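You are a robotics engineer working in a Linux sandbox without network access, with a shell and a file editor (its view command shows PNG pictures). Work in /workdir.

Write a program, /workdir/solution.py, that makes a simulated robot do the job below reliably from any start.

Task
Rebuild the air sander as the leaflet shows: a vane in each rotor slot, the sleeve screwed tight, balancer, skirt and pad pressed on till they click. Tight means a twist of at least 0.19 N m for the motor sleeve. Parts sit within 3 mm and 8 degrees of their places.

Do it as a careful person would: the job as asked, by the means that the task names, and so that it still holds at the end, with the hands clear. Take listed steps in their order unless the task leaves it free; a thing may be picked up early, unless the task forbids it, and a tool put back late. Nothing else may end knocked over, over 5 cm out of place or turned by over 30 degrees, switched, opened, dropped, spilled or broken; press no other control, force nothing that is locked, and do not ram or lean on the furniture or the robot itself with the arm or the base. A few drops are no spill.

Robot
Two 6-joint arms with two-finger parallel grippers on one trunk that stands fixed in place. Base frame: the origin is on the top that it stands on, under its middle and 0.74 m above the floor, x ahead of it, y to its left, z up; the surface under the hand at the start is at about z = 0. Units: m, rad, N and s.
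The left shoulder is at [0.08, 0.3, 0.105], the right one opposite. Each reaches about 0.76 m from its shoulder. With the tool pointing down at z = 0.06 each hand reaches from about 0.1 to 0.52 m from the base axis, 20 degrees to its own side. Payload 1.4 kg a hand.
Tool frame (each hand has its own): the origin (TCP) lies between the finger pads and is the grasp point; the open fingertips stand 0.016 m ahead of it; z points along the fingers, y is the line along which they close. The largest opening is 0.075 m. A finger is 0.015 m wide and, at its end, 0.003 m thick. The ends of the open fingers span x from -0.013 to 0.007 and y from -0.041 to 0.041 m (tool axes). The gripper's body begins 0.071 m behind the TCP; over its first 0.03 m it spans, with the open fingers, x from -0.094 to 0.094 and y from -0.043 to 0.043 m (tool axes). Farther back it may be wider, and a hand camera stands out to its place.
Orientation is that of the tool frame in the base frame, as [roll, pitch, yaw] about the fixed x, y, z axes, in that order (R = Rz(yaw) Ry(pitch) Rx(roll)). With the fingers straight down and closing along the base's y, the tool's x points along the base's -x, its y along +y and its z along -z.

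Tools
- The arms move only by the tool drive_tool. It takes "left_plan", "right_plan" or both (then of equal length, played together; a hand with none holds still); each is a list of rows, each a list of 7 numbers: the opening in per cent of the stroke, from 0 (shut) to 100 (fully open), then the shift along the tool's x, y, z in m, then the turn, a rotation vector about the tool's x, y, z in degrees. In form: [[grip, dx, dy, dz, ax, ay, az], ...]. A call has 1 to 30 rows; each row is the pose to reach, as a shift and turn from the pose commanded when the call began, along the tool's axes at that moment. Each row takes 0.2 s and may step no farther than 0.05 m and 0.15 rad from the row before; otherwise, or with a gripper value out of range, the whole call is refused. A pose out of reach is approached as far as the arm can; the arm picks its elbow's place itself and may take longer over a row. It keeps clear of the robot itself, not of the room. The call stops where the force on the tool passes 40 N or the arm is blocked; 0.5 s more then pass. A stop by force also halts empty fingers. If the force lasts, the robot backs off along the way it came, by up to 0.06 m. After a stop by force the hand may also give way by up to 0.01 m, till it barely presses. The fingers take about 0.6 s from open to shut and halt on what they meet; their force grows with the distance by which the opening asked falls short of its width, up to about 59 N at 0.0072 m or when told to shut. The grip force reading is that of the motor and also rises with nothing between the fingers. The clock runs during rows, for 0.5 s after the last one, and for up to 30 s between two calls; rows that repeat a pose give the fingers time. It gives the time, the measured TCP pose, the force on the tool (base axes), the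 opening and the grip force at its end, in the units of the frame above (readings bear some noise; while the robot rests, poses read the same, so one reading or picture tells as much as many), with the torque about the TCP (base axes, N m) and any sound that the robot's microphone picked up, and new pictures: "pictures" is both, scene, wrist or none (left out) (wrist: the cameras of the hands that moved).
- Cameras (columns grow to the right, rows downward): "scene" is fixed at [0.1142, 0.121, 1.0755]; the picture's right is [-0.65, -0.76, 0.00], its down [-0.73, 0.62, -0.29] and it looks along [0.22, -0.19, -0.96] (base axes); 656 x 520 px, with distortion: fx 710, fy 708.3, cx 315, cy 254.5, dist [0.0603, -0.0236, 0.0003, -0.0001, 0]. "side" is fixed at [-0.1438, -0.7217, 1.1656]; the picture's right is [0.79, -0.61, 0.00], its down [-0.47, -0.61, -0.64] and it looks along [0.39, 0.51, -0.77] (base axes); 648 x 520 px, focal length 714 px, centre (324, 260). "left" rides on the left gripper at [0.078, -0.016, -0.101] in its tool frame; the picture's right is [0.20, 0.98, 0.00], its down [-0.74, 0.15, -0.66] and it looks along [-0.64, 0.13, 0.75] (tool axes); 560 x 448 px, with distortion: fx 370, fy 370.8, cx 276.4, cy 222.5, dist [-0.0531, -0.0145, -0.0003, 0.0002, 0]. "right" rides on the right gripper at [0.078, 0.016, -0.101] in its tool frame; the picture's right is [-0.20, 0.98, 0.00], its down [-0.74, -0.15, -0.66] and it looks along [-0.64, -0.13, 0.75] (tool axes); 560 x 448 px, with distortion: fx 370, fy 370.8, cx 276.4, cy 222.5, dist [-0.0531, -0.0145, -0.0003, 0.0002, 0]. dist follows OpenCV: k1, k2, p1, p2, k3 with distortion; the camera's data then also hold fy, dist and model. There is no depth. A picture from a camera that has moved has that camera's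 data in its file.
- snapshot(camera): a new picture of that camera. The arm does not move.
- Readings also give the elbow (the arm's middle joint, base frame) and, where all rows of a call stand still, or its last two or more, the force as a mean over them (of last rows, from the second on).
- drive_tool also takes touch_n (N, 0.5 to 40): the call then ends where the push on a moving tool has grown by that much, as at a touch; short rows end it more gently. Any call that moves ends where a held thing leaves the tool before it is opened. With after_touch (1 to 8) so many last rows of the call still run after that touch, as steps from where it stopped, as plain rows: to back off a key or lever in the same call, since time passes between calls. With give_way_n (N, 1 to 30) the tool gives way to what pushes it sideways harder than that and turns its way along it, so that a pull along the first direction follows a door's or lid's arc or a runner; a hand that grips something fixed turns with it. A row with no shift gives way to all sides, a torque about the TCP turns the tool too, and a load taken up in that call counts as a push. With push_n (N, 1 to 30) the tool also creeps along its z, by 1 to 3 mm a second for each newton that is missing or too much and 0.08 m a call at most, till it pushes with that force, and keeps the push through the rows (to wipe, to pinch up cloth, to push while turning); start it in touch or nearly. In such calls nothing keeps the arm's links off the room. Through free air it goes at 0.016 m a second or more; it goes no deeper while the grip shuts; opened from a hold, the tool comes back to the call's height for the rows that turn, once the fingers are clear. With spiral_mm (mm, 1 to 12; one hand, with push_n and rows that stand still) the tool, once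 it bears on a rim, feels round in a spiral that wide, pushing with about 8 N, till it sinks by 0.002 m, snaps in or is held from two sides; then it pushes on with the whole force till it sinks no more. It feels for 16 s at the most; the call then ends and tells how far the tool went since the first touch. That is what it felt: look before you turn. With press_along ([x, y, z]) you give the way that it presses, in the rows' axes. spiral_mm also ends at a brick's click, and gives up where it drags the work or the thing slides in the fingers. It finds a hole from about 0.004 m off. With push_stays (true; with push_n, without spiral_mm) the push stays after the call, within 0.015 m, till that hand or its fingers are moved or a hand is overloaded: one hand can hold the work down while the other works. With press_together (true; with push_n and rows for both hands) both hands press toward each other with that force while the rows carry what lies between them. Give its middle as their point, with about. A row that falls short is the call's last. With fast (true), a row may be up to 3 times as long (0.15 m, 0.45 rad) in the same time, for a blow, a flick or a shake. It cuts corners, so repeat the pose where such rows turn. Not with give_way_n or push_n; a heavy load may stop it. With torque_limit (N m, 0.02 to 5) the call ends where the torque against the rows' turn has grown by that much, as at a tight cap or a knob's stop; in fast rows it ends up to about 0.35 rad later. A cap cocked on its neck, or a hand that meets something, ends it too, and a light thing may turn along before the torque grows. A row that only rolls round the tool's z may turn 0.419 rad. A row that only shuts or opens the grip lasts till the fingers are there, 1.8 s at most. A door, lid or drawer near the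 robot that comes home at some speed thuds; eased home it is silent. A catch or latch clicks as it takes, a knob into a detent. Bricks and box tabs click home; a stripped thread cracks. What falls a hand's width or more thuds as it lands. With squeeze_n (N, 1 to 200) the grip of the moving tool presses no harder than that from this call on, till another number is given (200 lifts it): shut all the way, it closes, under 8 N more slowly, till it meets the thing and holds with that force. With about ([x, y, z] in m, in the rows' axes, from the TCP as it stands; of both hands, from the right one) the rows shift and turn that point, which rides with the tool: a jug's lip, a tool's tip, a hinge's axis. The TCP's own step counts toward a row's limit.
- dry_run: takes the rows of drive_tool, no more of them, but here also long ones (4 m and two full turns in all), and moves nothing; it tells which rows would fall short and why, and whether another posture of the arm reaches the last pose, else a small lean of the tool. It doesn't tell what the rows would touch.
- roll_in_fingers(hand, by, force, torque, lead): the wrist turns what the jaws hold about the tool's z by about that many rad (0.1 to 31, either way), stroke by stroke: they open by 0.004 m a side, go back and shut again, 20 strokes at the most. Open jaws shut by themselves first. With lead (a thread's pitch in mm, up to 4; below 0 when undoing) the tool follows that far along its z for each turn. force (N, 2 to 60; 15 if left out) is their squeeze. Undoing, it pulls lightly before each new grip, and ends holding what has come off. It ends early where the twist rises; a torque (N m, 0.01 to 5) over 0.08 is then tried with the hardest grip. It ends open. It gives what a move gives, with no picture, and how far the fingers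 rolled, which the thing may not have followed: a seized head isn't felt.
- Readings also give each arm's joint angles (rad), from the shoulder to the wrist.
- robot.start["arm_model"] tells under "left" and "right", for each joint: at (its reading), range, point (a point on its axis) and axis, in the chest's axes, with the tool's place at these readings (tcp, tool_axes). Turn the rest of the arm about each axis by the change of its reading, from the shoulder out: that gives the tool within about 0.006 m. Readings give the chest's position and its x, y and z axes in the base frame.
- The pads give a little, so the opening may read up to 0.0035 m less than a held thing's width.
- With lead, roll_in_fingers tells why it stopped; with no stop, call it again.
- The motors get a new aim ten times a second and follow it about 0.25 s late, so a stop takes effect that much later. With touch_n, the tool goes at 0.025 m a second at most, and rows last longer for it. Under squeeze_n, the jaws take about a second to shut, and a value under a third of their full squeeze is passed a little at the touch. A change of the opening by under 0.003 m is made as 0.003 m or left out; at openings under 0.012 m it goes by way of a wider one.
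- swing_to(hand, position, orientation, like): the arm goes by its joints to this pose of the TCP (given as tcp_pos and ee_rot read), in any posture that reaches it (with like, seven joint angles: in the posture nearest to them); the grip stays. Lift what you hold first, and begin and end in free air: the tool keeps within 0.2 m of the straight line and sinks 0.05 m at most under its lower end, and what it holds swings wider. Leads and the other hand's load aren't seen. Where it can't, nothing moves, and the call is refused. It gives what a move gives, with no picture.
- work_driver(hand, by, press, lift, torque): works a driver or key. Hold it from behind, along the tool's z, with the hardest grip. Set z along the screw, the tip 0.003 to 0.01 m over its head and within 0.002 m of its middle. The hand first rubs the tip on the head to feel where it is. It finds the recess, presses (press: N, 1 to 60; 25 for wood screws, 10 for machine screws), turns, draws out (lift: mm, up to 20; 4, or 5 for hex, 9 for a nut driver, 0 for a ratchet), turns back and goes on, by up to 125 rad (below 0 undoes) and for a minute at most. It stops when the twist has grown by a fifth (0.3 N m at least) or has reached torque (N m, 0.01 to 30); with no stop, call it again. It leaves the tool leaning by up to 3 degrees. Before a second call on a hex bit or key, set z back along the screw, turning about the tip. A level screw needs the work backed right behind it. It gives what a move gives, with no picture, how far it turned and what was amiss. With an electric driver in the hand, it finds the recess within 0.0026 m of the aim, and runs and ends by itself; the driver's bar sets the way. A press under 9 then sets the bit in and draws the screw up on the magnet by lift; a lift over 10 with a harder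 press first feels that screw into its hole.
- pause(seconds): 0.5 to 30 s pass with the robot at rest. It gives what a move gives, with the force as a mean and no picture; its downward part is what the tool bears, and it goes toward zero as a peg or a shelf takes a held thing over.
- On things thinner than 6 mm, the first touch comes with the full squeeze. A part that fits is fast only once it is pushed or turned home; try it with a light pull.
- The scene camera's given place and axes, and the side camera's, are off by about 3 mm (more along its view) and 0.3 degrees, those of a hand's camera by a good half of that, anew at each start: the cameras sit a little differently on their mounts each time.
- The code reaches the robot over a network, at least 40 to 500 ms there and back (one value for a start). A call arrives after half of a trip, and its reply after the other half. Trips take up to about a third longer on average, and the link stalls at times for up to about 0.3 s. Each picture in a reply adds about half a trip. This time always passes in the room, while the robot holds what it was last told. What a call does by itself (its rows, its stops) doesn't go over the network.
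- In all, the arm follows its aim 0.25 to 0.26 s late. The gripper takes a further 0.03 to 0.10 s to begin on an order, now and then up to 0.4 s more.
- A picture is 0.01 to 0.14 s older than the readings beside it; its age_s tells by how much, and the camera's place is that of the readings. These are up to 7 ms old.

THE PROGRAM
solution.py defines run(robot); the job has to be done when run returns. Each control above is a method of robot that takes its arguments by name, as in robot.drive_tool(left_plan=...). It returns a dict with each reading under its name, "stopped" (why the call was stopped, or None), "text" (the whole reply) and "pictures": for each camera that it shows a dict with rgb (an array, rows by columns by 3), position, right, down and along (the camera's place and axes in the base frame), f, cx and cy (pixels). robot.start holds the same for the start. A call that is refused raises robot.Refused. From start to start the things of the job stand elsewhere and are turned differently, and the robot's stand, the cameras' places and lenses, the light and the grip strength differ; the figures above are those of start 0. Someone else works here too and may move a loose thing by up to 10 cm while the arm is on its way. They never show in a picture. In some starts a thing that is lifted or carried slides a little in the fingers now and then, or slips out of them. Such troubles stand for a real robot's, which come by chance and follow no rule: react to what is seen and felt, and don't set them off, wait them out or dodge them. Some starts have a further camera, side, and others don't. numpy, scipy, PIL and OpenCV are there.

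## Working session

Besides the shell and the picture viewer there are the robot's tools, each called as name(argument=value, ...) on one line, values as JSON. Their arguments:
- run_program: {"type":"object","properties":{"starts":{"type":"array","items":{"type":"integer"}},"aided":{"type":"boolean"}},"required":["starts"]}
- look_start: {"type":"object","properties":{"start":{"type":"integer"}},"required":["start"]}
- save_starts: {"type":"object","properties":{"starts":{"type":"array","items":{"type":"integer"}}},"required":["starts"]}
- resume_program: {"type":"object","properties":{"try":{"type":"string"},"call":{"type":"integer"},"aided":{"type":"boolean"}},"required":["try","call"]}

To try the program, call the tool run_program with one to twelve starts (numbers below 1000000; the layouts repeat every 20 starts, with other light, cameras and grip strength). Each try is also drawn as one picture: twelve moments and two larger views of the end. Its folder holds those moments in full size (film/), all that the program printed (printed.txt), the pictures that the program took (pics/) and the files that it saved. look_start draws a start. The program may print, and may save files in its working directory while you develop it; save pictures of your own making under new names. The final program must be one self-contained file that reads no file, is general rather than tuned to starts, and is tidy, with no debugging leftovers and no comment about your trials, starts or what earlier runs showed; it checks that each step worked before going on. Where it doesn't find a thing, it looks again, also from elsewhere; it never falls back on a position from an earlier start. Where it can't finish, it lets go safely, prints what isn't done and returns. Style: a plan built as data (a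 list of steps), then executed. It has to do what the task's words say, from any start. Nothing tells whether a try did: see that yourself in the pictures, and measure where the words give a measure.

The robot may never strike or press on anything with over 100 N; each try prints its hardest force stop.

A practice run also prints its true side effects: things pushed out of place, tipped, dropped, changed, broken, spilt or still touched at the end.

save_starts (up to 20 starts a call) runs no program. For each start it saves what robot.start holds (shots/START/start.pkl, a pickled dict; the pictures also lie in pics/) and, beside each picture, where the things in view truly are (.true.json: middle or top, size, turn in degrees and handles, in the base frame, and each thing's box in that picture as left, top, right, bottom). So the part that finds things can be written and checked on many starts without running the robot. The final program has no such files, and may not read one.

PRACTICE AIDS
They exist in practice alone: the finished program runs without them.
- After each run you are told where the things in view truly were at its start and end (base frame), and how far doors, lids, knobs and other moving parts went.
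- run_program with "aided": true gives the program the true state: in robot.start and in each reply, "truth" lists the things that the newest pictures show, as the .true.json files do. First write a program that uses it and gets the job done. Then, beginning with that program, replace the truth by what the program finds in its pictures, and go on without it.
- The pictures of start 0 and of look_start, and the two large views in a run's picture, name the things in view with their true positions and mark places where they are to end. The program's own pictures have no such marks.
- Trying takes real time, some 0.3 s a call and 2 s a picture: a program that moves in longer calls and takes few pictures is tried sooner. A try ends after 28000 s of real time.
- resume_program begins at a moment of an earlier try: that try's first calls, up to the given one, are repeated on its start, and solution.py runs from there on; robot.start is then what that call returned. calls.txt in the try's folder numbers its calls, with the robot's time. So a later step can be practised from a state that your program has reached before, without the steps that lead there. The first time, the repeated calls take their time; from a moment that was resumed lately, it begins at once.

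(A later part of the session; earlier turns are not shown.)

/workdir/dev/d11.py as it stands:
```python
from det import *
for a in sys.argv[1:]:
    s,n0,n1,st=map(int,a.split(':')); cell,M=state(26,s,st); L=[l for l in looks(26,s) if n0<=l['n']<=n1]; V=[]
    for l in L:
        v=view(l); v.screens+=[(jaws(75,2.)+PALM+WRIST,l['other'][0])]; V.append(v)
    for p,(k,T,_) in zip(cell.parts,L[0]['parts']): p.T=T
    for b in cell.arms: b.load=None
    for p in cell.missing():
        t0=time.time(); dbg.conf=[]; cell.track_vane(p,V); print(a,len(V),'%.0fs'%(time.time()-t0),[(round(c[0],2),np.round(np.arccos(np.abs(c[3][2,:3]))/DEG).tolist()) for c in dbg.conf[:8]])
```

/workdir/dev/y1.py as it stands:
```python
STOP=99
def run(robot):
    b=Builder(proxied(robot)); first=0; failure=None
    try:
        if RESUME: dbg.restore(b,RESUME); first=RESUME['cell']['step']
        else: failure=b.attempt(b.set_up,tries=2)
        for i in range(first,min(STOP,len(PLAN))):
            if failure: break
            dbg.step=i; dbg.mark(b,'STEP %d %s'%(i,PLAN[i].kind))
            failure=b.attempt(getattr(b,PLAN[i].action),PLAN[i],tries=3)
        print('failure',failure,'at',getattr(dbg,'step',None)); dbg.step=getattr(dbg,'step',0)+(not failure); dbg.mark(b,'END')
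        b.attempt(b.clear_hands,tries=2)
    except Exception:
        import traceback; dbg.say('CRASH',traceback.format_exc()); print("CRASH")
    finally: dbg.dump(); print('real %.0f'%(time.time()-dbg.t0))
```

```bash
cd /workdir; cat src/g_find.py
```

```text
# ---------------------------------------------------------------- finding things

# Tool poses from which a hand's camera sees its half of the table: the bearing, radius and height from the arm's base,
# the lean and the swerve.
SURVEY = [(-0.6, 0.28, 0.18, 0.09, 0.0), (-0.6, 0.28, 0.22, 0.26, 0.5), (-1.2, 0.22, 0.18, 0.09, 0.5), (-1.2, 0.22, 0.14, 0.26, 1.0),
          (-0.3, 0.17, 0.14, 0.09, 1.5), (0.0, 0.22, 0.18, 0.26, 1.0), (0.0, 0.28, 0.22, 0.44, 0.0)]

# The least and the most of a part's picture that is blue, golden and dark.
COLOURS = {"rear plate": ((0, 0.3, 0), (0.1, 1, 0.6)), "rotor": ((0, 0, 0), (0.15, 0.25, 0.9)), "cylinder": ((0, 0, 0), (0.1, 0.25, 0.7)),
           "front plate": ((0.35, 0, 0), (1, 0.1, 0.7)), "sleeve": ((0, 0, 0.3), (0.2, 0.2, 1)), "balancer": ((0, 0, 0), (0.1, 0.2, 0.5)),
           "skirt": ((0, 0, 0), (0.1, 0.25, 0.4)), "pad": ((0, 0.22, 0), (0.1, 1, 0.85))}

# The turns about the vertical in which a part is looked for: standing, and where it can fall over, lying.
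TURNS = {"rotor": np.arange(3) * SLOT_PITCH / 3, "balancer": np.arange(8) * np.pi / 4}
FALLS = {"rotor": np.arange(12) * np.pi / 6}
ANY_WAY_ROUND = Rotation.create_group("I").as_matrix() @ rot([0.4, 0.3, 0.2])


def spots(view, bodies, feet):
    """The clusters of edge pixels on the table that neither the station nor the bodies explain."""
    rows, columns = view.rgb.shape[:2]
    grid = np.dstack(np.meshgrid(np.arange(1.5, columns, 4), np.arange(1.5, rows, 4)))
    places = view.on_level(grid.reshape(-1, 2), BOARD_TOP + MM)
    free = (np.abs(places[:, :2] - [-0.02, 0]) < [0.3, 0.58]).all(1) & (np.linalg.norm(places - view.eye, axis=1) < 0.55)
    free &= np.abs(places[:, None, :2] - np.array(feet)[:, :2]).max(2).min(1) > 0.075
    free[free] = ~hidden(places[free], view.eye, [(SANDER, np.eye(4))] + bodies + view.screens)
    free = cv2.erode(np.kron(free.reshape(grid.shape[:2]), np.ones((4, 4), np.uint8))[:rows, :columns], np.ones((9, 9)))
    for a, b in (pair for slab in SLABS for pair in itertools.combinations(slab.cloud[:8], 2)):
        if (a != b).sum() == 1:
            line = np.linspace(a, b, 40)
            uv = view.project(line[(line - view.eye) @ view.T[:3, 2] > 0.08])
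            cv2.polylines(free, [uv[view.inside(uv, -60)].round().astype(np.int32)], False, 0, 9)
    step = np.sqrt(sum(cv2.Sobel(view.smooth, -1, *d, scale=0.125) ** 2 for d in ((1, 0), (0, 1))).sum(2))
    edges = (step > 9) & (free > 0)
    count, labels = cv2.connectedComponents(cv2.dilate(edges.astype(np.uint8), cv2.getStructuringElement(cv2.MORPH_ELLIPSE, (11, 11))))
    for label in range(1, count):
        uv = np.argwhere((labels == label) & edges)[:, ::-1].astype(np.int32)
        centre, sides, _ = cv2.minAreaRect(uv)
        sides = np.array(sides) * np.linalg.norm(view.on_level([centre], 0.02)[0] - view.eye) / view.f[0]
        if len(uv) > 40 and sides.min() > 0.011 and sides.max() > 0.02:
            yield uv, centre


def red_patches(view, bodies):
    """The middles of the red patches that the bodies do not explain."""
    red, green, blue = np.log(view.smooth + 4).transpose(2, 0, 1)
    _, _, stats, centres = cv2.connectedComponentsWithStats(((red - green > 0.6) & (green - blue < 0.4)).astype(np.uint8))
    centres = centres[(stats[:, cv2.CC_STAT_AREA] > 30) & (stats[:, cv2.CC_STAT_AREA] < 6000)]
    return centres[~hidden(view.on_level(centres, 0.0), view.eye, bodies + view.screens)] if len(centres) else centres


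def rests(part, line, leaning=True):
    """The ways in which a part may rest with its middle on a line, a point and a direction: poses and their covariances."""
    cloud, (start, direction) = part.cloud - [0, 0, part.height / 2], line

    def at(R, level, tilts):
        middle = start + direction * (level - (cloud @ R[2]).min() - start[2]) / direction[2]
        return pose(R, middle) @ shift(z=-part.height / 2), spread_of([8 * MM, 8 * MM, 1.5 * MM], [tilts, tilts, 0.25])

    here = part.middle(at(np.eye(3), BOARD_TOP / 2, 0)[0])
    beyond = BOARD.planes[:, :2] @ here[:2] + np.where(BOARD.planes[:, 2] == 0, BOARD.planes[:, 3], -9)
    outward, out = BOARD.planes[beyond.argmax(), :3], beyond.max()
    levels = [BOARD_TOP] * int(out < 0.015) + [0.0] * int(out > -0.005)
    levels += [slab.cloud[:, 2].max() for slab in SLABS[1:] if slab.distance(here[None] * [1, 1, 0] + UP * 0.016)[0] < 6 * MM]
    turns = [rot([0, 0, angle]) for angle in TURNS.get(part.kind, [0])]
    ways = [at(R, level, 0.01) for level in levels for R in turns]
    if leaning and -0.012 < out < part.radius + 0.012:
        ways += [at(rot(np.cross(UP, outward) * angle) @ R, 0.0, 0.1) for angle in (0.28, 0.52) for R in turns]
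    return ways + [at(rot([0, 0, angle]) @ rot([np.pi / 2, 0, 0]), level, 0.15) for level in levels for angle in FALLS.get(part.kind, [])]


def colour_match(part, view, T, others):
    """How well the colours in a part's outline suit the part, from 0 to 1."""
    uv = np.argwhere(view.silhouette(apply(T, part.cloud)))[:, ::-1]
    if len(uv) < 50:
        return 0.0
    uv = uv[::len(uv) // 150 + 1]
    uv = uv[~hidden(view.on_level(uv, part.middle(T)[2]), view.eye, others + view.screens)]
    if len(uv) < 15:
        return 0.0
    pixels = view.smooth[uv[:, 1], uv[:, 0]]
    (red, green, blue), dark = np.log(pixels + 4).T, pixels[:, 1] < 70
    shares = np.mean([blue - red > 0.3, (2 * green - red - blue > 0.16) & (red - blue > 0.2) & ~dark, dark], 1)
    least, most = COLOURS[part.kind]
    return max(1 - 4 * np.maximum(np.maximum(least - shares, shares - most), 0).sum(), 0)


class Finder(Cell):
    """Finds the station and the parts."""

    def find_station(self):
        """Places the arms in the station's frame, by a fixed camera."""
        cameras = [name for name in ("scene", "side") if name in self.robot.start["pictures"]]
        for bearing, camera in itertools.product((0.15, 0.7, -0.3), cameras):
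            for arm in self.arms:
                arm.swing(self.parking(arm, bearing))
            views = [View(reply["pictures"][camera]) for reply in (self.robot.start, self.call("snapshot", camera=camera))]
            prior = spread_of([0.035, 0.035, 0.003], [0.004, 0.004, 0.03])
            fits = [locate(views, STATION, shift(x, y), prior, np.array([x, y, 0]), tries=2)
                    for x in (0.27, 0.34, 0.41) for y in np.arange(-0.2, 0.21, 0.08)]
            fit = max(fits, key=lambda fit: fit.score)
            dbg.say("station", fit.quality, fit.T[:3, 3] * 1e3, yaw(fit.T))  #D
            if fit.quality > 0.38:
                for arm in self.arms:
                    arm.base = inv(pose(rot([0, 0, yaw(fit.T)]), fit.T[:3, 3] * [1, 1, 0]))
                return
        raise Failed("the sander is not to be seen")

    def look_at(self, arm, point, distance, elevation):
        """A list with a picture of a point, or an empty one where the arm cannot get a view."""
        try:
            self.aim_camera(arm, point, distance, elevation)
        except Failed:
            return []
        return [self.look(arm)]

    def survey(self, arm, variant):
        """Pictures of the arm's half of the table."""
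        views = self.look_at(arm, UP * 0.04, 0.27, 0.75)
        for bearing, radius, height, lean, swerve in SURVEY:
            bearing = (bearing + (0, 0.2, -0.2)[variant % 3]) * arm.side
            q, margin = arm.posture(pose(tool_axes(bearing + swerve * arm.side, lean), arm.foot * [1, 1, 0] + toward(bearing) * radius + UP * height))
            corners = self.way(arm, q) if margin > -0.1 else None
            if corners:
                self.go(arm, corners)
                views.append(self.look(arm))
        self.park(arm)
        return views

    def find_leaflet(self, views):
        views = sorted(views, key=lambda view: len(view.outline(SHEET, shift(0.185), [(STATION, np.eye(4))])[0]))[-4:]
        prior = spread_of([0.004, 0.02, 0.001], [0.001, 0.001, 0.02])
        fits = [locate(views, SHEET, shift(0.185, y), prior, np.array([0.185, y, 0]), [(STATION, np.eye(4))], 2) for y in np.arange(-0.1, 0.11, 0.04)]
        fit = max(fits, key=lambda fit: fit.score)
        dbg.say("leaflet", fit.quality, fit.T[:3, 3] * 1e3)  #D
        if fit.quality > 0.55 and fit.count > 100:
            self.room[1:] = [(LEAFLET, fit.T)]

    def possible(self, part, T):
        """Whether a part can rest at a pose: not sunk into the board, nor in another thing's place."""
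        points = apply(T, part.cloud)
        sunk = (points[:, 2] < BOARD_TOP / 2) & (BOARD.distance(points * [1, 1, 0] + UP * BOARD_TOP / 2) < -5.9 * MM)
        return (not sunk.any() and clearance(part.solids, T, [([PLATE] + SANDER, np.eye(4))] + self.room[1:], 0) > -6 * MM
                and all(np.linalg.norm(part.middle(T) - p.middle()) > 0.7 * (part.radius + p.radius) for p in self.parts if p.T is not None and p is not part))

    def missing(self):
        return [part for part in self.parts if part.T is None]

    def identify(self, views):
        """Looks for the missing parts among all that is unexplained in the pictures."""
        known, found = self.things() + self.carried(), []
        others = [(STATION, np.eye(4))] + known
        parts = [part for part in self.missing() if part.kind != "vane"]
        for view in views if parts else ():
            for (uv, centre), part in itertools.product(spots(view, known + self.room[1:], [arm.foot for arm in self.arms]), parts):
                for T, prior in rests(part, view.sight_line(centre)):
                    fit = locate([view], part.solids, T, prior, part.middle(T), others, tries=1)
                    explained = cv2.dilate(view.silhouette(apply(fit.T, part.cloud)), np.ones((7, 7)))[uv[:, 1], uv[:, 0]].mean()
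                    score = fit.score * explained * min(fit.count / 80, 1)
                    if score > 0.22:
                        found.append((score * colour_match(part, view, fit.T, others), part, fit.T))
        confirmed = []
        for score, part, T in sorted(found, key=lambda entry: -entry[0]):
            if score > 0.22 and sum(part is entry[1] for entry in confirmed) < 12:
                fit = Fit(views, part.solids, T, spread_of(3 * MM, 0.04), part.middle(T), others)
                confirmed.append((np.sqrt(score * max(fit.score, 0)), part, fit.T))
                dbg.conf.append((score, fit.score, part, fit.T))  #D
        for score, part, T in sorted(confirmed, key=lambda entry: -entry[0]):
            if part.T is None and score > 0.33 and self.possible(part, T):
                part.T = T
                dbg.say("found", part.kind, score, T[:3, 3] * 1e3, "tilt", tilt(T) / DEG)  #D

    def identify_vanes(self, views):
        """Looks for the missing vanes in the rack."""
        for T in RACK_PLACES:
            vane = next((part for part in self.missing() if part.kind == "vane"), None)
            if vane and self.possible(vane, T):
                fit = vane.find(views, T, spread_of(MM, 0.02), self.obstacles(), 1)
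                if fit.quality > 0.25 and fit.count > 15:
                    vane.T = T

    def track_vane(self, vane, views):
        """Looks for a missing vane, any way round, behind each red patch on the table or on top of the rotor."""
        others, places = [(STATION, np.eye(4))] + self.things() + self.carried(), []
        known = [(p.solids, p.T) for p in self.parts if p.kind == "vane" and p.T is not None] + self.room[1:]
        for view in views:
            for pixel in red_patches(view, known):
                low, high = [view.on_level([pixel], z)[0] for z in (0.021, 0.118)]
                places += [(np.linalg.norm(low - view.eye), view, low)] if np.hypot(*low[:2]) > 0.035 and abs(low[0]) < 0.25 else []
                places += [(np.linalg.norm(high - view.eye), view, high)] if np.hypot(*high[:2]) < 0.022 else []
        best, tried = 0.4, []
        for distance, view, place in sorted(places, key=lambda entry: entry[0]):
            if distance < 0.5 and all(np.linalg.norm(place - other) > 0.015 for other in tried):
                tried.append(place)
                near = sorted((v for v in views if v.inside(v.project(place), 10)), key=lambda v: np.linalg.norm(v.eye - place))[:4]
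                prior = spread_of(2 * MM, 0.22)
                prior[:3, :3] += np.outer(*[unit(place - view.eye) * 8 * MM] * 2)
                dbg.quiet = True  #D
                fits = [vane.find(near, pose(R, place) @ shift(z=-vane.height / 2), prior, others, 1) for R in ANY_WAY_ROUND]
                fits = [vane.find(near, levelled(fit.T, vane.middle(fit.T)), spread_of(1.5 * MM, [0.015, 0.015, 0.1]), others)
                        for fit in sorted(fits, key=lambda fit: -fit.quality)[:8]]
                dbg.quiet = False  #D
                for fit in fits:
                    score = fit.quality * fit.count / (fit.count + 12)
                    dbg.conf.append((score, fit.score, vane, fit.T))  #D
                    if score > best and self.possible(vane, fit.T):
                        best, vane.T = score, fit.T if fit.T[2, 2] > 0 else vane.upturned(fit.T)
        dbg.say("tracked", len(tried), best, vane.T is not None and (vane.middle() * 1e3, np.arccos(np.abs(vane.T[2, :3])) / DEG))  #D

    def sweep(self, part, views):
        """Tries a missing part all over the table, in all pictures at once."""
        others = [(STATION, np.eye(4))] + self.things() + self.carried()
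        steps = np.array([(x, y, 0, 0, 0, 0) for x in np.arange(-5.5, 6) for y in np.arange(-5.5, 6)]) * 3 * MM
        ways = [way for x in np.arange(-0.19, 0.2, 0.036) for y in np.arange(-0.54, 0.55, 0.036) for way in rests(part, (np.array([x, y, 0]), UP), False)]
        middles = np.array([part.middle(T) for T, _ in ways])
        votes, counts = np.zeros((len(ways), len(steps))), np.full((len(ways), 1), 50)
        for view in views:
            for i in np.flatnonzero(view.inside(view.project(middles), 15) & (np.linalg.norm(middles - view.eye, axis=1) < 0.5)):
                probes = view.probes(part.solids, ways[i][0], middles[i], others)
                votes[i] += view.votes(probes, steps, 1.5)
                counts[i] += len(probes[0])
        guesses = ((shift(*steps[votes[i].argmax(), :3]) @ ways[i][0], ways[i][1]) for i in np.argsort(-(votes / counts).max(1)))
        best = 0.37
        for T, prior in itertools.islice((guess for guess in guesses if self.possible(part, guess[0])), 16):
            near = [view for view in views if view.inside(view.project(part.middle(T))) and np.linalg.norm(part.middle(T) - view.eye) < 0.55]
            fit = locate(near, part.solids, T, prior * 0.4, part.middle(T), others, 2)
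            colours = max([colour_match(part, view, fit.T, others) for view in near], default=0)
            score = fit.quality * fit.count / (fit.count + 60) * colours
            dbg.conf.append((score, fit.score, part, fit.T))  #D
            if score > best and self.possible(part, fit.T):
                best, part.T = score, fit.T
        dbg.say("swept", part.kind, best, part.T is not None and part.T[:3, 3] * 1e3)  #D

    def find_parts(self, variant=0):
        """Looks the whole table over for the missing parts."""
        views = [view for arm in self.arms if not arm.load for view in self.survey(arm, variant)]
        if len(self.room) > 2:
            self.find_leaflet(views)
        self.identify_vanes(views)
        self.identify(views)
        self.identify(views)
        for part in self.missing():
            (self.track_vane if part.kind == "vane" else self.sweep)(part, views)

    def sight(self, part, view):
        """Finds a resting part anew in a close picture, in whatever way it rests now."""
        old = part.last if part.T is None else part.T
        others, slim = self.obstacles(part) + self.carried(), part.kind == "vane"
        ways = [(old, spread_of((1.2 if slim else 4) * MM, [0.03, 0.03, 0.08]))]
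        if not slim and np.hypot(*old[:2, 3]) > 0.03:
            ways += [(old @ turn(z=angle), spread_of(4 * MM, [0.05, 0.05, 0.2], old[:3, :3])) for angle in TURNS.get(part.kind, [])]
            pixels = [centre for _, centre in spots(view, self.things(part) + self.room[1:], [arm.foot for arm in self.arms])]
            ways += [way for pixel in pixels + [view.project(part.middle(old))] for way in rests(part, view.sight_line(pixel))]
        dbg.quiet = True  #D
        fits = [part.find([view], T, prior, others, 2) for T, prior in ways]
        dbg.quiet = False  #D
        scores = [fit.score * min(fit.count / (15 if slim else 60), 1) * (slim or colour_match(part, view, fit.T, others)) for fit in fits]
        fit = fits[np.argmax(scores)]
        dbg.fitted(part, [view], fit, old, others); dbg.say("sight", part.kind, max(scores), np.argmax(scores), len(ways))  #D
        if max(scores) < 0.28:
            raise Lost(part, "where it was")
        part.T = part.like(fit.T, old)

    def look_closely(self, arm, part, place):
        """Looks for a missing part round a place."""
        views = self.look_at(arm, place, 0.27, 0.8)
        if part.kind == "vane":
            views += self.look_at(arm, place, 0.19, 0.55) + self.look_at(arm, place, 0.19, 1.1)
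            self.identify_vanes(views)
            if part.T is None:
                self.track_vane(part, views)
        elif views:
            with contextlib.suppress(Lost):
                self.sight(part, views[0])

    def find_again(self, part):
        """Looks for a part round its last place, then all over the table."""
        if part.last is not None:
            place = part.middle(part.last)
            for arm in sorted(self.arms, key=lambda arm: np.linalg.norm(arm.foot - place)):
                if part.T is None and not arm.load and np.linalg.norm(arm.foot - place) < 0.6:
                    self.look_closely(arm, part, place)
        for variant in (1, 2, 0):
            if part.T is None:
                self.find_parts(variant)
        if part.T is None:
            raise Failed(f"the {part.kind} is not to be found")
```

```bash
cd /workdir; cat src/h_hand.py
```

```text
# ---------------------------------------------------------------- picking and placing

# A part's width in the jaws, the height of the fingertips over its foot and how far ahead of its axis they take it (mm),
# the usual lean of the tool (degrees) and the part's weight (N).
Grip = namedtuple("Grip", "width floor ahead lean weight")
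GRIPS = {"rear plate": Grip(39.6, 7.6, 0, 22, 1.6), "rotor": Grip(10, 32, 0, 22, 0.9), "cylinder": Grip(39.8, 5, 0, 22, 0.55),
         "vane": Grip(3, 9, -4.6, 33, 0), "front plate": Grip(39.8, 1.8, 0, 22, 0.35), "sleeve": Grip(55, 26, 0, 30, 0.8),
         "balancer": Grip(10, 13, 0, 14, 0.3), "skirt": Grip(57, 2.5, 0, 14, 0.1), "pad": Grip(50.3, 9, 0, 14, 0.2)}
ROTOR_BODY = Grip(28, 11.8, 0, 90, 0.9)
FALLEN_VANE = [Grip(width, floor, ahead * side, lean * side, 0) for side in (1, -1) for width, floor, ahead, lean in (
    (3, 9, -4.6, 35), (3, 9, -6.5, 49), (3, 9, -6.5, 54), (3, 9, -6.5, 60), (3, 2, -3, 90),
    (10, 9, -3, 25), (10, 4.5, -10.4, 47), (10, 4.5, -10.4, 51), (10, 4.5, -10.3, 55), (10, 0, -9, 70), (10, 2, -6.6, 90))]
PAD_DEPTH, BACK_OFF, TILTED, LYING = 6.3 * MM, 0.04, 0.15, 1.0
SPINS = np.arange(24) * np.pi / 12

Move = namedtuple("Move", "arm grip grasp goal spare cost")


def grasp(grip, azimuth, lean):
    """The tool's pose in a part's frame."""
    R = tool_axes(azimuth, lean)
    drop = PAD_DEPTH * np.cos(lean) + JAW_FRONT * abs(np.sin(lean))
    centre = toward(azimuth) * grip.ahead * MM + UP * (grip.floor * MM + drop) + [PIN * (grip is GRIPS["balancer"]), 0, 0]
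    return pose(R, centre - R[:, 2] * (TIP - PAD_DEPTH))


def opening(grip, spare):
    return min(grip.width * MM + spare, STROKE)


def strain(arm, poses):
    """How awkward each of a stack of tool poses is for the arm; infinite if it is out of reach."""
    flat = poses.reshape(-1, 4, 4)
    _, first, back = np.unique(flat.reshape(-1, 16).round(4) + 0.0, axis=0, return_index=True, return_inverse=True)
    q, margin = arm.posture(flat[first])
    cost = 0.3 * q[:, 5] ** 2 + (q[:, 4] - np.pi / 2) ** 2 + 5 * np.maximum(0.25 - margin, 0)
    reach = np.linalg.norm(flat[first, :2, 3] - arm.foot[:2], axis=1)
    cost += 3 * reach + 25 * np.maximum(reach - 0.5, 0)
    return np.where((margin > 0.05) & (flat[first, 2, 2] < -0.45), cost, np.inf)[back].reshape(poses.shape[:-2])


class Handler(Finder):
    """Picks parts up and puts them down."""

    def fits(self, part, T, G, gap, apart, near=0.3 * MM):
        """Whether the open hand has room round a part, and on its way there."""
        solids = jaws(round(gap / MM)) + PALM + WRIST
        fixed = [(STATION, np.eye(4))] + self.room + [(p.solids, p.T) for p in self.parts if p.seated and p is not part]
        loose = self.things(part, *[p for p in self.parts if p.seated])
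        poses = [T @ G @ shift(z=-back) for back in (0, BACK_OFF / 2, BACK_OFF)]
        return all(clearance(solids, P, fixed, near) >= near and clearance(solids, P, loose, apart) >= apart for P in poses)

    def plan(self, part, T, goals, above):
        """The best move of a part from a pose to one of the goals, which it has to reach from so far above; or None."""
        grip = GRIPS[part.kind]
        if part.kind == "vane" and tilt(T) > TILTED:
            choices = [(grip, side + np.pi / 2 * (grip.width > 3), grip.lean) for grip in FALLEN_VANE for side in (0, np.pi)]
        elif part.kind == "vane":
            choices = list(itertools.product([grip], (0, np.pi), (grip.lean, grip.lean + 4)))
        elif tilt(T) > LYING:
            azimuths = np.arctan2(T[2, 1], T[2, 0]) + np.array([0, np.pi])
            choices = list(itertools.product([grip], azimuths, (48, 54, 60, 70, 80, 90)))
            choices += itertools.product([ROTOR_BODY] if part.kind == "rotor" else [], azimuths, (-100, -90, -80, 80, 90, 100))
        else:
            choices = list(itertools.product([grip], SPINS, grip.lean + np.array([0, 8, 16, -8, -16] + [24, 32] * int(tilt(T) > TILTED))))
        grasps = np.array([grasp(grip, azimuth, lean * DEG) for grip, azimuth, lean in choices])
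        moves = []
        for arm in self.arms:
            cost = np.maximum(strain(arm, T @ grasps), strain(arm, T @ grasps @ shift(z=-BACK_OFF)))
            cost += [abs(abs(lean) - abs(grip.lean)) * 0.03 for grip, _, lean in choices]
            cost += sum(np.abs(T @ grasps - tool).max((1, 2)) < 0.2 for tool in part.shunned) * 0.8
            some = np.flatnonzero(np.isfinite(cost))
            if len(some):
                there = np.array(goals)[None] @ grasps[some, None]
                cost = cost[some, None] + strain(arm, there) + strain(arm, shift(z=above) @ there)
                moves += [(cost[i, k], arm, some[i], k) for i, k in np.argwhere(np.isfinite(cost))]
        moves.sort(key=lambda move: move[0])
        for spare, apart in ((0.018, 4 * MM), (0.008, 1 * MM)):
            can_pick = functools.cache(lambda i: self.fits(part, T, grasps[i], opening(choices[i][0], spare), apart))
            for cost, arm, i, k in moves:
                grip = choices[i][0]
                if can_pick(i) and self.fits(part, goals[k], grasps[i], opening(grip, 0.009), 2 * MM):
                    return Move(arm, grip, grasps[i], goals[k], spare, cost + (spare < 0.01))
        return None

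    def refresh(self, part, views, shifts, turns):
        """Corrects a resting part's pose from pictures."""
        others = self.obstacles(part) + self.carried()
        fit = part.find(views, part.T, spread_of(shifts, turns), others)
        if fit.quality < 0.33 or fit.count < 15:
            raise Lost(part, "where it was")
        part.T = fit.T
        return fit

    def measure(self, arm, views, loose=False):
        """Corrects how the load sits in the jaws, unless too little of it shows."""
        part, tool = arm.load, arm.pose()
        others = self.obstacles() + self.carried(part)
        for wide in ((True,) if loose else (False, True)):
            shifts, turns = ([2.5, 0.7, 2.5], [0.012, 0.07, 0.012]) if wide else ([0.8, 0.5, 0.8], [0.008, 0.015, 0.008])
            fit = part.find(views, tool @ arm.hold, spread_of(np.array(shifts) * MM, turns, tool[:3, :3]), others)
            if fit.count < 12:
                return
            if fit.quality > (0.33 if wide else 0.45):
                arm.hold = inv(tool) @ fit.T
                return
        raise Lost(part, "to be seen in the jaws")

    def approach(self, part, move):
        """Brings the open jaws in front of a part. Tells whether the part still is as the move was planned for."""
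        arm, expected, part.tried = move.arm, part.T, part.T @ move.grasp
        arm.set_opening(opening(move.grip, move.spare), 200)
        self.travel(arm, arm.posture(part.T @ move.grasp @ shift(z=-BACK_OFF))[0])
        self.sight(part, self.look(arm))
        change = twist_to(part.T, expected, part.middle(expected))
        return np.linalg.norm(change[:3]) < 7 * MM and np.linalg.norm(change[3:]) < 0.17

    def take(self, part, move):
        """Shuts the jaws on a resting part."""
        arm, G, slim = move.arm, move.grasp, part.kind == "vane"
        arm.slide(shift(z=2 * MM) @ part.T @ G)
        spread = spread_of(np.array([1.0, 1.0, 0.9]) * MM, 0.03)
        for attempt in range(4):
            self.refresh(part, [self.look(arm)], (1.1 if slim else 1.5) * MM, 0.012)
            if not arm.settle(part.T @ G, apply(part.T @ G, [0, 0, TIP]), spread * (1 + attempt)):
                break
        if slim and move.grip.width > 3:
            arm.dip(part.middle(), 4 * MM)
        arm.hold = inv(arm.pose()) @ part.T
        arm.hold[1, 3] = inv(G)[1, 3]
        arm.grip = move.grip
        arm.set_opening(0.0, 6)
        arm.set_opening(0.0, 200)
        dbg.say("shut", part.kind, arm.gap * 1e3, dbg.last[arm.hand + "_grip_force"])  #D
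        if not self.grips(arm):
            arm.set_opening(opening(move.grip, move.spare))
            raise Lost(part, "between the jaws")
        arm.load = part

    def grips(self, arm):
        return -5 * MM < arm.gap - arm.grip.width * MM < 2 * MM

    def way_out(self, arm):
        """How far the load has to rise to come off the sander."""
        T = arm.pose() @ arm.hold if arm.load else shift(z=1)
        return 0.147 - T[2, 3] if np.hypot(*T[:2, 3]) < 0.03 else 0.0

    def lift(self, arm):
        """Lifts the load a little, or all the way where it sits on the sander, and sees how it is held."""
        arm.weight = arm.grip.weight
        arm.slide(shift(z=max(0.02, self.way_out(arm))) @ arm.pose())
        self.measure(arm, [self.look(arm)], loose=True)
        dbg.say("hold", arm.hold[:3, 3] * 1e3, "gap", arm.gap * 1e3)  #D

    def height(self, arm, goal):
        """How far the load is over the goal."""
        return (arm.pose() @ arm.hold)[2, 3] - goal[2, 3]

    def sink(self, arm, goal):
        """Lowers the load toward the goal with a few newtons at most."""
        for depth in (min(self.height(arm, goal) + 2 * MM, 0.012), 0.01):
            arm.dip((arm.pose() @ arm.hold)[:3, 3], depth)
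            if not 1.3 * MM < self.height(arm, goal) < 0.012:
                return

    def release(self, arm, spare=0.009):
        part = arm.load
        part.T = arm.pose() @ arm.hold
        arm.weight = 0.0
        arm.set_opening(opening(arm.grip, spare))
        arm.load = None
        arm.slide(shift(z=0.008) @ arm.pose() @ shift(z=-0.025))

    def best_goal(self, arm, goals, above):
        """The goal that is easiest to reach with the load as it is held, or None."""
        tools = np.array(goals) @ inv(arm.hold)
        cost = strain(arm, tools) + strain(arm, shift(z=above) @ tools)
        for k in np.argsort(cost):
            if np.isfinite(cost[k]) and self.fits(arm.load, goals[k], inv(arm.hold), opening(arm.grip, 0.004), MM, -MM):
                return goals[k]
        return None

    def free_rests(self, part, T):
        """For each free place on the board, the nearest to T first, the poses in which the part may be laid there."""
        axis = unit(T[:3, 2] * [1, 1, 0]) if tilt(T) > LYING else UP
        R = rot(np.cross(T[:3, 2], axis) / np.sinc(np.arccos(min(T[:3, 2] @ axis, 1)) / np.pi)) @ T[:3, :3]
        centred = pose(R) @ shift(z=-part.height / 2)
        level = BOARD_TOP - apply(centred, part.cloud)[:, 2].min()
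        ball = [box(-1, 1, -1, 1, -1, 1, use=unseen)]
        bodies, wanted = [(STATION[1:], np.eye(4))] + self.room[1:] + self.things(part), np.hypot(part.radius, part.height / 2) + 0.018
        places = [np.array([x, y, 0.025]) for x in np.arange(-0.11, 0.13, 0.03) for y in np.arange(-0.32, 0.32, 0.03)]
        for place in sorted(places, key=lambda place: np.linalg.norm(place - T[:3, 3])):
            if clearance(ball, shift(*place), bodies, wanted) >= wanted:
                yield [shift(*place[:2], level) @ turn(z=angle) @ centred for angle in SPINS[::2]]

    def lay_down(self, arm, goal):
        """Lays the load on the board."""
        self.travel(arm, arm.posture(shift(z=0.015) @ goal @ inv(arm.hold))[0])
        self.measure(arm, [self.look(arm)])
        arm.slide(shift(z=0.004) @ goal @ inv(arm.hold), 0.006)
        self.sink(arm, shift(z=-MM) @ goal)
        self.release(arm, 0.018)

    def put_aside(self, arm):
        for goals in self.free_rests(arm.load, arm.pose() @ arm.hold):
            goal = self.best_goal(arm, goals, 0.02)
            if goal is not None:
                return self.lay_down(arm, goal)
        raise Failed(f"there is no place to put the {arm.load.kind}")

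    def stopover(self, part, goals, above):
        """A move to a place on the board from which the part can go on to one of the goals."""
        moves = []
        for options in itertools.islice(self.free_rests(part, part.T), 0, 60, 3):
            onward = [(self.plan(part, T, goals, above), T) for T in options[::1 if part.period > 0.1 else 12]]
            for second, T in sorted((entry for entry in onward if entry[0]), key=lambda entry: entry[0].cost)[:3]:
                first = self.plan(part, part.T, [T] if part.period > 0.1 else options, 0.02)
                moves += [first._replace(cost=first.cost + 2 * second.cost)] if first else []
            if len(moves) > 8:
                break
        if not moves:
            raise Failed(f"the {part.kind} cannot be reached")
        return min(moves, key=lambda move: move.cost)

    def fetch(self, part, goals, above):
        """Picks a part up in such a way that it can go to one of the goals."""
        for _ in range(6):
            direct = self.plan(part, part.T, goals, above)
            move = direct or self.stopover(part, goals, above)
            dbg.say("plan", part.kind, move.arm.hand, "direct" if direct else "stopover", "lean %.0f" % (np.arccos(-move.grasp[2, 2]) / DEG), move.cost, move.spare, move.arm.posture(part.T @ move.grasp)[0], move.arm.posture(move.goal @ move.grasp)[0])  #D
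            if self.approach(part, move):
                self.take(part, move)
                self.lift(move.arm)
                if direct:
                    return
                self.lay_down(move.arm, move.goal)
        raise Failed(f"the {part.kind} could not be picked up")
```

```bash
cd /workdir; cat src/i_build.py src/j_run.py
```

```text
# ---------------------------------------------------------------- building

# action: what is done. base: the part that guides this one. The rest in mm: the level at which the part is let go, how far
# over it the part enters its fit and clears all below it, and how closely it is lined up along its own x and y.
Step = namedtuple("Step", "action kind base level entry clear play")

VANE_DROP, SLEEVE_TIGHT, THREAD_PITCH = 13 * MM, 70.5 * MM, 1.5 * MM
HOVER = 3.5 * MM
PECKS = np.array([0, 0, 0.4, -0.4, 0, 0.8, -0.8]) * MM


def in_slot(rotor, slot):
    """The pose of a vane that sits in a slot."""
    return pose(rot([0, 0, yaw(rotor) + slot * SLOT_PITCH]), apply(rotor, [0, 0, 0.03])) @ shift(x=0.011, z=-0.02)


class Builder(Handler):
    """Carries out the steps of the plan."""

    def __init__(self, robot):
        super().__init__(robot)
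        self.slots = {}

    def holder(self, part):
        return next((arm for arm in self.arms if arm.load is part), None)

    def both(self, arm):
        return [self.look(arm), self.look(self.other(arm))]

    def seats(self, step):
        """The poses in which the step's part may be let go."""
        base = self.part(step.base).T if step.base else np.eye(4)
        if step.kind == "vane":
            return [shift(z=VANE_DROP) @ in_slot(base, slot) @ turn(z=flip) for slot in self.empty_slots() for flip in (0, np.pi)]
        x, y, _ = apply(base, [PIN * (step.base == "balancer"), 0, (step.level + step.entry) * MM - base[2, 3]])
        return [shift(x, y, step.level * MM) @ turn(z=angle) for angle in ([-np.pi / 2] if step.kind == "balancer" else SPINS)]

    def watch_base(self, step, goal, views):
        """The goal, corrected by where the pictures show the guiding part."""
        if step.base:
            try:
                self.refresh(self.part(step.base), views, 0.3 * MM, [0.005, 0.005, 0.04 if step.kind == "vane" else 0.02])
            except Lost:
                return goal
            self.turn_vanes_along()
        return min(self.seats(step), key=lambda seat: np.abs(seat - goal).sum())

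    def align(self, arm, step, goal, offset, play):
        """Looks and nudges until the foot of the load is at an offset from the goal. Returns the goal as last seen."""
        spin = {"vane": 0.03, "balancer": 0.035}.get(step.kind, 0.3)
        spread = spread_of([*play, max(1.4 * MM, 2 * play[0])], [0.03, 0.03, spin], goal[:3, :3])
        for looks_left in range(7, -1, -1):
            views = self.both(arm)
            self.measure(arm, views)
            goal = self.watch_base(step, goal, views)
            aim = goal @ offset
            off = twist_to(aim, arm.pose() @ arm.hold, aim[:3, 3])
            dbg.say("align", np.r_[off[:3] @ goal[:3, :3], off[3:]] * 1e3)  #D
            if off @ np.linalg.solve(spread, off) < 2.0 or not looks_left or not arm.settle(aim @ inv(arm.hold), aim[:3, 3], spread * 0.6, 1):
                return goal

    def lower(self, arm, step, goal):
        """Lowers the load into its fit. Tells whether it went in."""
        self.sink(arm, goal)
        dbg.say("sunk", self.height(arm, goal) * 1e3, (arm.aim - arm.q) * 1e3)  #D
        if step.entry > 12 and self.height(arm, goal) < (step.entry - 1) * MM:
            arm.follow(arm.line(shift(z=-self.height(arm, goal) - 3 * MM) @ arm.pose(), 0.004), free=False)
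            self.sink(arm, goal)
            dbg.say("sunk more", self.height(arm, goal) * 1e3, (arm.aim - arm.q) * 1e3)  #D
        self.measure(arm, self.both(arm))
        dbg.say("seen", twist_to(arm.pose() @ arm.hold, goal, goal[:3, 3]) * 1e3)  #D
        if step.action == "press":
            return self.push_home(arm, step, goal)
        return self.height(arm, goal) < min(0.55 * step.entry, 4) * MM

    def push_home(self, arm, step, goal):
        """Presses on the load harder and harder until it clicks."""
        home = arm.posture(shift(z=-self.height(arm, goal)) @ arm.pose(), arm.q)[0]
        for force in range(4, 29, 4):
            if arm.load.clicked or (force > 12 and self.height(arm, goal) > (step.entry - 3) * MM):
                break
            lead = arm.push(goal[:3, 3], -UP * force)
            arm.send([home + lead + arm.lead(lead)] * 2, 0.6)
            dbg.say("press", force, self.height(arm, goal) * 1e3, dbg.last[arm.hand + "_ft_force"])  #D
        arm.send([home + arm.lag.mean(0)] * 2, 0.6)
        return arm.load.clicked

    def insert(self, arm, step, goals):
        """Takes the load to its seat and lets it go there."""
        above, play = (step.clear + 10) * MM, np.array(step.play) * MM
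        goal = self.best_goal(arm, goals, above)
        if goal is None:
            self.put_aside(arm)
            raise Failed(f"the {step.kind} had to be taken anew")
        aside = unit(goal[:3, 3] * [1, 1, 0]) * (8 * MM if step.kind == "vane" else 0)
        waiting = shift(*aside @ goal[:3, :3] + UP * above)
        postures = [arm.posture(goal @ offset @ inv(arm.hold))[0] for offset in (waiting, np.eye(4))]
        self.travel(arm, postures[0])
        self.aim_camera(self.other(arm), goal[:3, 3] + UP * above / 2, 0.2, 0.5, postures)
        dbg.mark(self, step.kind + " above")  #D
        goal = self.align(arm, step, goal, waiting, np.full(2, (1.2 if step.clear > step.entry + 5 else 4) * MM))
        for peck in PECKS:
            hover = shift(0, peck, step.entry * MM + HOVER)
            arm.slide(goal @ hover @ inv(arm.hold), 0.006)
            goal = self.align(arm, step, goal, hover, play)
            if self.lower(arm, step, goal):
                self.release(arm)
                return goal
            dbg.say("BLOCKED", step.kind)  #D
        raise Failed(f"the {step.kind} would not go in")

    def sits(self, part, step):
        """Whether a part, as last seen, is where the step puts it."""
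        off = np.abs(part.T[:3, 3] - self.seats(step)[0][:3, 3])
        dbg.say("sits?", part.kind, off * 1e3, tilt(part.T) / DEG, part.clicked)  #D
        if step.action == "press":
            return part.clicked and off.max() < 3 * MM
        return off[:2].max() < 2 * MM and off[2] < (2.5 if part.kind == "sleeve" else 1.3) * MM and tilt(part.T) < 3 * DEG

    def place(self, step):
        part = self.part(step.kind)
        if not self.holder(part):
            if part.T is None:
                self.find_again(part)
            part.seated = self.sits(part, step)
            if part.seated:
                return
            part.clicked = False
            self.fetch(part, self.seats(step), (step.clear + 10) * MM)
        arm = self.holder(part)
        goal = self.insert(arm, step, self.seats(step))
        part.T = pose(rot([0, 0, yaw(part.T)]), goal[:3, 3])
        self.refresh(part, self.both(arm), np.array([1, 1, 2]) * MM, [0.025, 0.025, 0.05])
        part.seated = self.sits(part, step)
        if not part.seated:
            raise Failed(f"the {part.kind} does not sit right")

    press = place

    # The vanes.

    def turn_vanes_along(self):
        for slot, vane in self.slots.items():
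            vane.T = in_slot(self.part("rotor").T, slot)

    def spin_rotor(self, angle):
        rotor = self.part("rotor")
        rest = rotor.T
        move = self.plan(rotor, rest, [rest @ turn(z=angle)], 0)
        if not move or not self.approach(rotor, move):
            raise Failed("the rotor cannot be turned")
        arm = move.arm
        self.take(rotor, move)
        turns = np.linspace(0, angle, int(abs(angle) / 0.1) + 2)[1:]
        arm.follow(arm.posture(np.array([moved(arm.pose(), np.r_[0, 0, 0, 0, 0, a], rest[:3, 3]) for a in turns]), arm.q)[0], free=False)
        self.release(arm)
        rotor.T = pose(rot([0, 0, yaw(rotor.T)]), rest[:3, 3])
        self.turn_vanes_along()
        self.refresh(rotor, [self.look(arm)], 0.4 * MM, [0.01, 0.01, 0.1])
        self.turn_vanes_along()

    def in_rotor(self, vane, slots, views):
        """Tells whether the pictures show the vane in one of these slots, and notes it as seated if it is all the way down."""
        others, fits = self.obstacles(vane), []
        for slot, z in itertools.product(slots, (0, 0.006, 0.012)):
            seat = in_slot(self.part("rotor").T, slot)
            prior = spread_of(np.array([1, 0.3, 2.5]) * MM, [0.02, 0.05, 0.02], seat[:3, :3])
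            fits.append((vane.find(views, shift(z=z) @ seat, prior, others, 2), slot, seat))
        fit, slot, seat = max(fits, key=lambda entry: entry[0].score)
        dbg.say("vane sits?", slot, [(round(f.score, 2), round((f.T[2, 3] - seat[2, 3]) * 1e3, 1)) for f, *_ in fits])  #D
        if fit.quality < 0.25:
            return False
        vane.T = fit.T
        if fit.T[2, 3] - seat[2, 3] < 2.5 * MM:
            vane.seated, self.slots[slot] = True, vane
        return True

    def empty_slots(self):
        return [slot for slot in range(SLOTS) if slot not in self.slots]

    def find_vane(self, vane):
        """Looks for a lost vane: in the rotor if it was last seen there, else on the table."""
        if vane.last is not None and np.hypot(*vane.last[:2, 3]) < 0.04:
            views = [view for arm in self.arms for view in self.look_at(arm, UP * 0.11, 0.2, 0.85)]
            self.refresh(self.part("rotor"), views, 0.4 * MM, [0.01, 0.01, 0.1])
            self.turn_vanes_along()
            if not self.in_rotor(vane, self.empty_slots(), views):
                self.track_vane(vane, views)
        self.find_again(vane)

    def turn_end_up(self, vane, goals, above):
        """Names that end of a fallen vane its top with which it can go to one of the goals. Tells whether there is one."""
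        for T in [vane.T] + [vane.upturned(vane.T)] * int(tilt(vane.T) > LYING):
            if self.plan(vane, T, goals, above):
                vane.T = T
                return True
        return False

    def stand_up(self, vane):
        """Stands a fallen vane on the block."""
        stands = [shift(*BLOCK.middle[:2] + [x, y], BLOCK.cloud[:, 2].max()) @ turn(z=angle)
                  for x, y in itertools.product((-0.014, 0.014), repeat=2) for angle in SPINS]
        stands = [T for T in stands if self.plan(vane, T, [T], 0.02)]
        if not self.holder(vane):
            self.turn_end_up(vane, stands, 0.02)
            self.fetch(vane, stands, 0.02)
        arm = self.holder(vane)
        goal = self.best_goal(arm, stands, 0.02)
        if goal is None:
            raise Failed("a vane cannot be stood up")
        self.lay_down(arm, goal)

    def fetch_vane(self, vane, step):
        """Picks a vane up by its faces, first turning an empty slot toward the arm if none is at hand."""
        above = (step.clear + 10) * MM
        if self.holder(vane) or (tilt(vane.T) > TILTED and not self.turn_end_up(vane, self.seats(step), above)):
            self.stand_up(vane)
        arm = min(self.arms, key=lambda arm: np.linalg.norm(arm.foot - vane.middle()))
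        for _ in range(3):
            turns = [wrap(np.pi + arm.heading(np.zeros(3)) - np.arctan2(seat[1, 3], seat[0, 3])) for seat in self.seats(step)]
            goals = [seat for seat, angle in zip(self.seats(step), turns) if abs(angle) < 1.25]
            angle = min(turns, key=abs)
            if abs(angle) < 0.3 or (goals and self.plan(vane, vane.T, goals, above)):
                break
            self.spin_rotor(np.clip(angle + np.sign(angle) * 0.6 * (len(self.slots) < SLOTS - 1), -2, 2))
        self.fetch(vane, goals or self.seats(step), above)

    def drop_in(self, step):
        """Puts one more vane into the rotor."""
        loose = [part for part in self.parts if part.kind == "vane" and not part.seated]
        vane = min(loose, key=lambda part: -2 if self.holder(part) else -1 if part.T is None else np.linalg.norm(part.T[:2, 3]))
        if vane.T is None:
            self.find_vane(vane)
        if vane.seated:
            return
        if not self.holder(vane) or self.holder(vane).grip.width > 3:
            self.fetch_vane(vane, step)
        arm = self.holder(vane)
        goal = self.insert(arm, step, self.seats(step))
        views = self.both(arm)
        self.watch_base(step, goal, views)
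        slot = min(self.empty_slots(), key=lambda slot: np.linalg.norm((in_slot(self.part("rotor").T, slot) - goal)[:2, 3]))
        if not self.in_rotor(vane, [slot], views):
            raise Lost(vane, "in its slot")
        if not vane.seated:
            raise Failed("a vane stands proud of its slot")

    # The sleeve.

    def screw(self, step):
        """Turns the sleeve down stroke by stroke, with a grip so light that it slips once the sleeve is well tight."""
        sleeve = self.part(step.kind)

        def ring(arm, first, last):
            angles = np.linspace(first, last, int(abs(last - first) / 0.12) + 2) + arm.heading(np.zeros(3))
            return np.array([shift(z=sleeve.T[2, 3] - 4 * MM) @ grasp(GRIPS[sleeve.kind], angle, 12 * DEG) for angle in angles])

        choices = [(strain(arm, ring(arm, -sweep, sweep)).max() - 9 * sweep, arm, sweep) for arm in self.arms for sweep in (1.6, 1.3, 1.0, 0.7)]
        cost, arm, sweep = min(choices, key=lambda choice: choice[0])
        if not np.isfinite(cost):
            raise Failed("the sleeve cannot be reached")
        self.park(self.other(arm))
        arm.set_opening(STROKE, 200)
        self.travel(arm, arm.posture(ring(arm, 0, 0)[0] @ shift(z=-BACK_OFF))[0])
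        self.look(arm)
        arm.slide(ring(arm, 0, 0)[0])
        angle, squeeze = 0.0, 8
        for _ in range(int(45 / sweep / 2) + 4):
            arm.follow(arm.posture(ring(arm, angle, sweep))[0])
            idle = abs(arm.aim - arm.q)[5]
            self.refresh(sleeve, [self.look(arm)], np.array([0.3, 0.3, 1]) * MM, [0.01, 0.01, 0.05])
            low = sleeve.T[2, 3] < SLEEVE_TIGHT + 1.5 * MM
            arm.set_opening(0.0, squeeze)
            arm.send([arm.aim], 0.6)
            start, twist = arm.pose(), 0.0
            for turns in np.split(np.linspace(0, -2 * sweep, 29)[1:], 2):
                arm.follow(arm.posture(np.array([moved(start, np.r_[0, 0, a * THREAD_PITCH / (2 * np.pi), 0, 0, a], np.zeros(3)) for a in turns]))[0], free=False)
                angle, twist = sweep + turns[-1], (abs(arm.aim - arm.q)[5] - idle) * STIFFNESS[5]
                dbg.say("stroke", squeeze, sleeve.T[2, 3] * 1e3, tilt(sleeve.T) / DEG, "idle", idle * 1e3, "twist", twist, dbg.last[arm.hand + "_torque"], arm.gap * 1e3, dbg.last[arm.hand + "_grip_force"])  #D
                if twist > 0.32:
                    break
            arm.set_opening(STROKE, 200)
            if twist > 0.32 and low:
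                arm.follow(arm.posture(ring(arm, angle, 0))[0])
                arm.slide(arm.pose() @ shift(z=-BACK_OFF))
                self.refresh(sleeve, [self.look(arm)], np.array([0.3, 0.3, 1]) * MM, [0.01, 0.01, 0.05])
                return
            if low and twist > 0.1:
                squeeze = min(squeeze + 8, 32)
        raise Failed("the sleeve did not come tight")

    # When something has gone wrong.

    def recover(self, failure, afresh):
        """Brings both hands into free air and forgets what can no longer be trusted. Afresh, they put down what they hold."""
        for arm in self.arms:
            part = arm.load
            if part and part.seated:
                self.release(arm)
            elif part and not (self.grips(arm) and self.still_held(arm)):
                part.T, arm.load, arm.weight = arm.pose() @ arm.hold, None, 0.0
                part.lose()
            elif part and part.clicked:
                self.release(arm)
            if not arm.load:
                arm.set_opening(max(arm.opening, min(arm.gap + 0.01, STROKE)), 200)
            if self.room_for(arm, arm.q, self.obstacles(), 0.015) < 0.015:
                self.back_away(arm)
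        if isinstance(failure, Lost) and not failure.part.seated and not self.holder(failure.part):
            failure.part.lose()
        for part in self.parts if afresh else ():
            part.shunned += [] if part.tried is None else [part.tried]
            part.tried = None
            if self.holder(part):
                self.put_aside(self.holder(part))

    def back_away(self, arm):
        """Lifts the hand straight up, or as nearly so as the arm can."""
        try:
            path = arm.line(shift(z=max(0.04, self.way_out(arm))) @ arm.pose())
        except Failed:
            path = [self.raised(arm, arm.q, arm.pose()[2, 3] + 0.01 * k) for k in range(1, 5)]
        arm.follow(path, free=False)

    def still_held(self, arm):
        """Whether a vane, too thin to tell by the jaws' gap, is still to be seen between them."""
        try:
            if arm.load.kind == "vane":
                self.measure(arm, [self.look(arm)], loose=True)
        except Lost:
            return False
        return True

    def attempt(self, work, *arguments, tries=6):
        """Does a piece of work, with fresh tries after failures. Returns the last failure, or None."""
        failure = None
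        for count in range(tries):
            try:
                if failure:
                    self.recover(failure, afresh=count % 2 == 0)
                work(*arguments)
                return None
            except Exception as new_failure:
                failure = new_failure
                dbg.say("FAILED" if isinstance(failure, Failed) else "CRASH " + __import__("traceback").format_exc(), failure); dbg.mark(self, "failed")  #D
        return failure

    def set_up(self):
        for arm in self.arms:
            self.find_mount(arm, self.robot.start["pictures"][arm.hand])
        self.find_station()
        self.find_parts()

    def clear_hands(self):
        for arm in self.arms:
            if arm.load:
                self.put_aside(arm)
        for arm in self.arms:
            self.park(arm)


# ---------------------------------------------------------------- the job

PLAN = [Step("place", "rear plate", None, 74, 6.1, 6.1, (0.45, 0.45)),
        Step("place", "rotor", "rear plate", 81, 10, 10, (0.45, 0.45)),
        Step("place", "cylinder", "rear plate", 88.7, 2.3, 48.3, (0.35, 0.35)),
        *[Step("drop_in", "vane", "rotor", 104, 7, 8, (0.55, 0.28))] * SLOTS,
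        Step("place", "front plate", "rotor", 111, 26, 26, (0.4, 0.4)),
        Step("place", "sleeve", None, 76, 4, 61, (0.45, 0.45)),
        Step("screw", "sleeve", None, 76, 4, 61, None),
        Step("press", "balancer", "rotor", 127, 10, 10, (0.4, 0.4)),
        Step("press", "skirt", "sleeve", 119.3, 6.5, 30, (0.4, 0.4)),
        Step("press", "pad", "balancer", 139, 8, 8, (0.4, 0.4))]


def run(robot):
    builder, left = Builder(robot), list(PLAN)
    failure = builder.attempt(builder.set_up, tries=3)
    while left and not failure:
        failure = builder.attempt(getattr(builder, left[0].action), left[0])
        if not failure:
            left.pop(0)
    if failure:
        print(f"Stopped because {failure}. Not done:", ", ".join(f"{step.action} {step.kind}" for step in left))
    if builder.attempt(builder.clear_hands, tries=3):
        print("The hands could not be cleared.")
```

```bash
cd /workdir/dev; export OMP_NUM_THREADS=1 OPENBLAS_NUM_THREADS=1; cat det.py; cat off.py; ./mk y1.py; time python3 d11.py 47:58:92:37 59:52:86:35 2>&1 | tail -30
```

```text
from off import *
import json
def truthT(L):
    T={}
    for l in L:
        for k,v in l['truth'].items(): T[k]=v if len(v)>=len(T.get(k,[])) else T[k]
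    b=T['sander work board'][0]['centre']; o=np.array([b[0]-.005,b[1]+.005,0])
    return {k:[(np.array(t['centre'])-o,t['tilt'],t['yaw']) for t in T.get(n,[])] for k,n in TRUE.items()}
def getviews(r,s):
    L=looks(r,s); V=[]
    for l in L:
        v=view(l); v.screens+=[(jaws(75,2.)+PALM+WRIST,l['other'][0])]; v.n=l['n']; v.hand=l['hand']
        f=locate([v],STATION,np.eye(4),spread_of(.006,.015),v.eye,tries=3); D=inv(f.T); v.T=D@v.T; v.screens[0]=(v.screens[0][0],D@v.screens[0][1]); V.append(v)
    return V,truthT(L)
def fast(s):
    P,tr=pickle.load(open('/workdir/dev/c19.pkl','rb'))[s]; V=[]
    for l,(T,a,b) in zip(looks(19,s),P):
        v=view(l); v.T=T; v.screens=[(v.screens[0][0],a),(jaws(75,2.)+PALM+WRIST,b)]; v.n=l['n']; v.hand=l['hand']; V.append(v)
    cell,M=state(19,s)
    return cell,V,tr
STARTS=(20,21,22,23,24,26,27,29,31,37,38,39)
from dw import *
import re
for f in sorted(glob.glob('/workdir/src/[e-z]_*.py')): exec(compile(open(f).read(),f,'exec'))
exec(open('/workdir/dev/dbg.py').read())
dbg.say=lambda *a: print(*[np.round(x,2) if isinstance(x,(np.ndarray,float)) else x for x in a]); dbg.show=lambda *a,**k: None
def more(r,s): return pickle.load(open(glob.glob(f'/workdir/runs/{r:03d}_start{s}*')[0]+'/more.pkl','rb'))
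def state(r,s,n=None,cls=None):
    M=more(r,s); st=M['states'][n if n is not None else max(M['states'])]
    class R: start=st['start']
    cell=(cls or Builder)(R); dbg.restore(cell,st); return cell,M
tracked 1 0.63 (array([ 58.8 , 205.3 ,  16.69]), array([ 0.19, 89.98, 89.81]))
47:58:92:37 17 3s [(np.float64(0.61), [1.0, 89.0, 90.0]), (np.float64(0.61), [1.0, 89.0, 90.0]), (np.float64(0.63), [10.0, 88.0, 80.0]), (np.float64(0.63), [10.0, 88.0, 80.0]), (np.float64(0.63), [0.0, 90.0, 90.0]), (np.float64(0.52), [79.0, 29.0, 63.0]), (np.float64(0.51), [76.0, 22.0, 74.0]), (np.float64(0.51), [82.0, 31.0, 60.0])]
tracked 1 0.61 (array([103.57, 276.23,  23.02]), array([ 0.12, 89.99, 89.88]))
59:52:86:35 17 3s [(np.float64(0.6), [0.0, 90.0, 90.0]), (np.float64(0.6), [0.0, 90.0, 90.0]), (np.float64(0.61), [0.0, 90.0, 90.0]), (np.float64(0.6), [0.0, 90.0, 90.0]), (np.float64(0.6), [0.0, 90.0, 90.0]), (np.float64(0.58), [10.0, 90.0, 80.0]), (np.float64(0.49), [83.0, 33.0, 58.0]), (np.float64(0.47), [87.0, 34.0, 56.0])]
real	0m7.083s
user	0m6.944s
sys	0m0.107s
```

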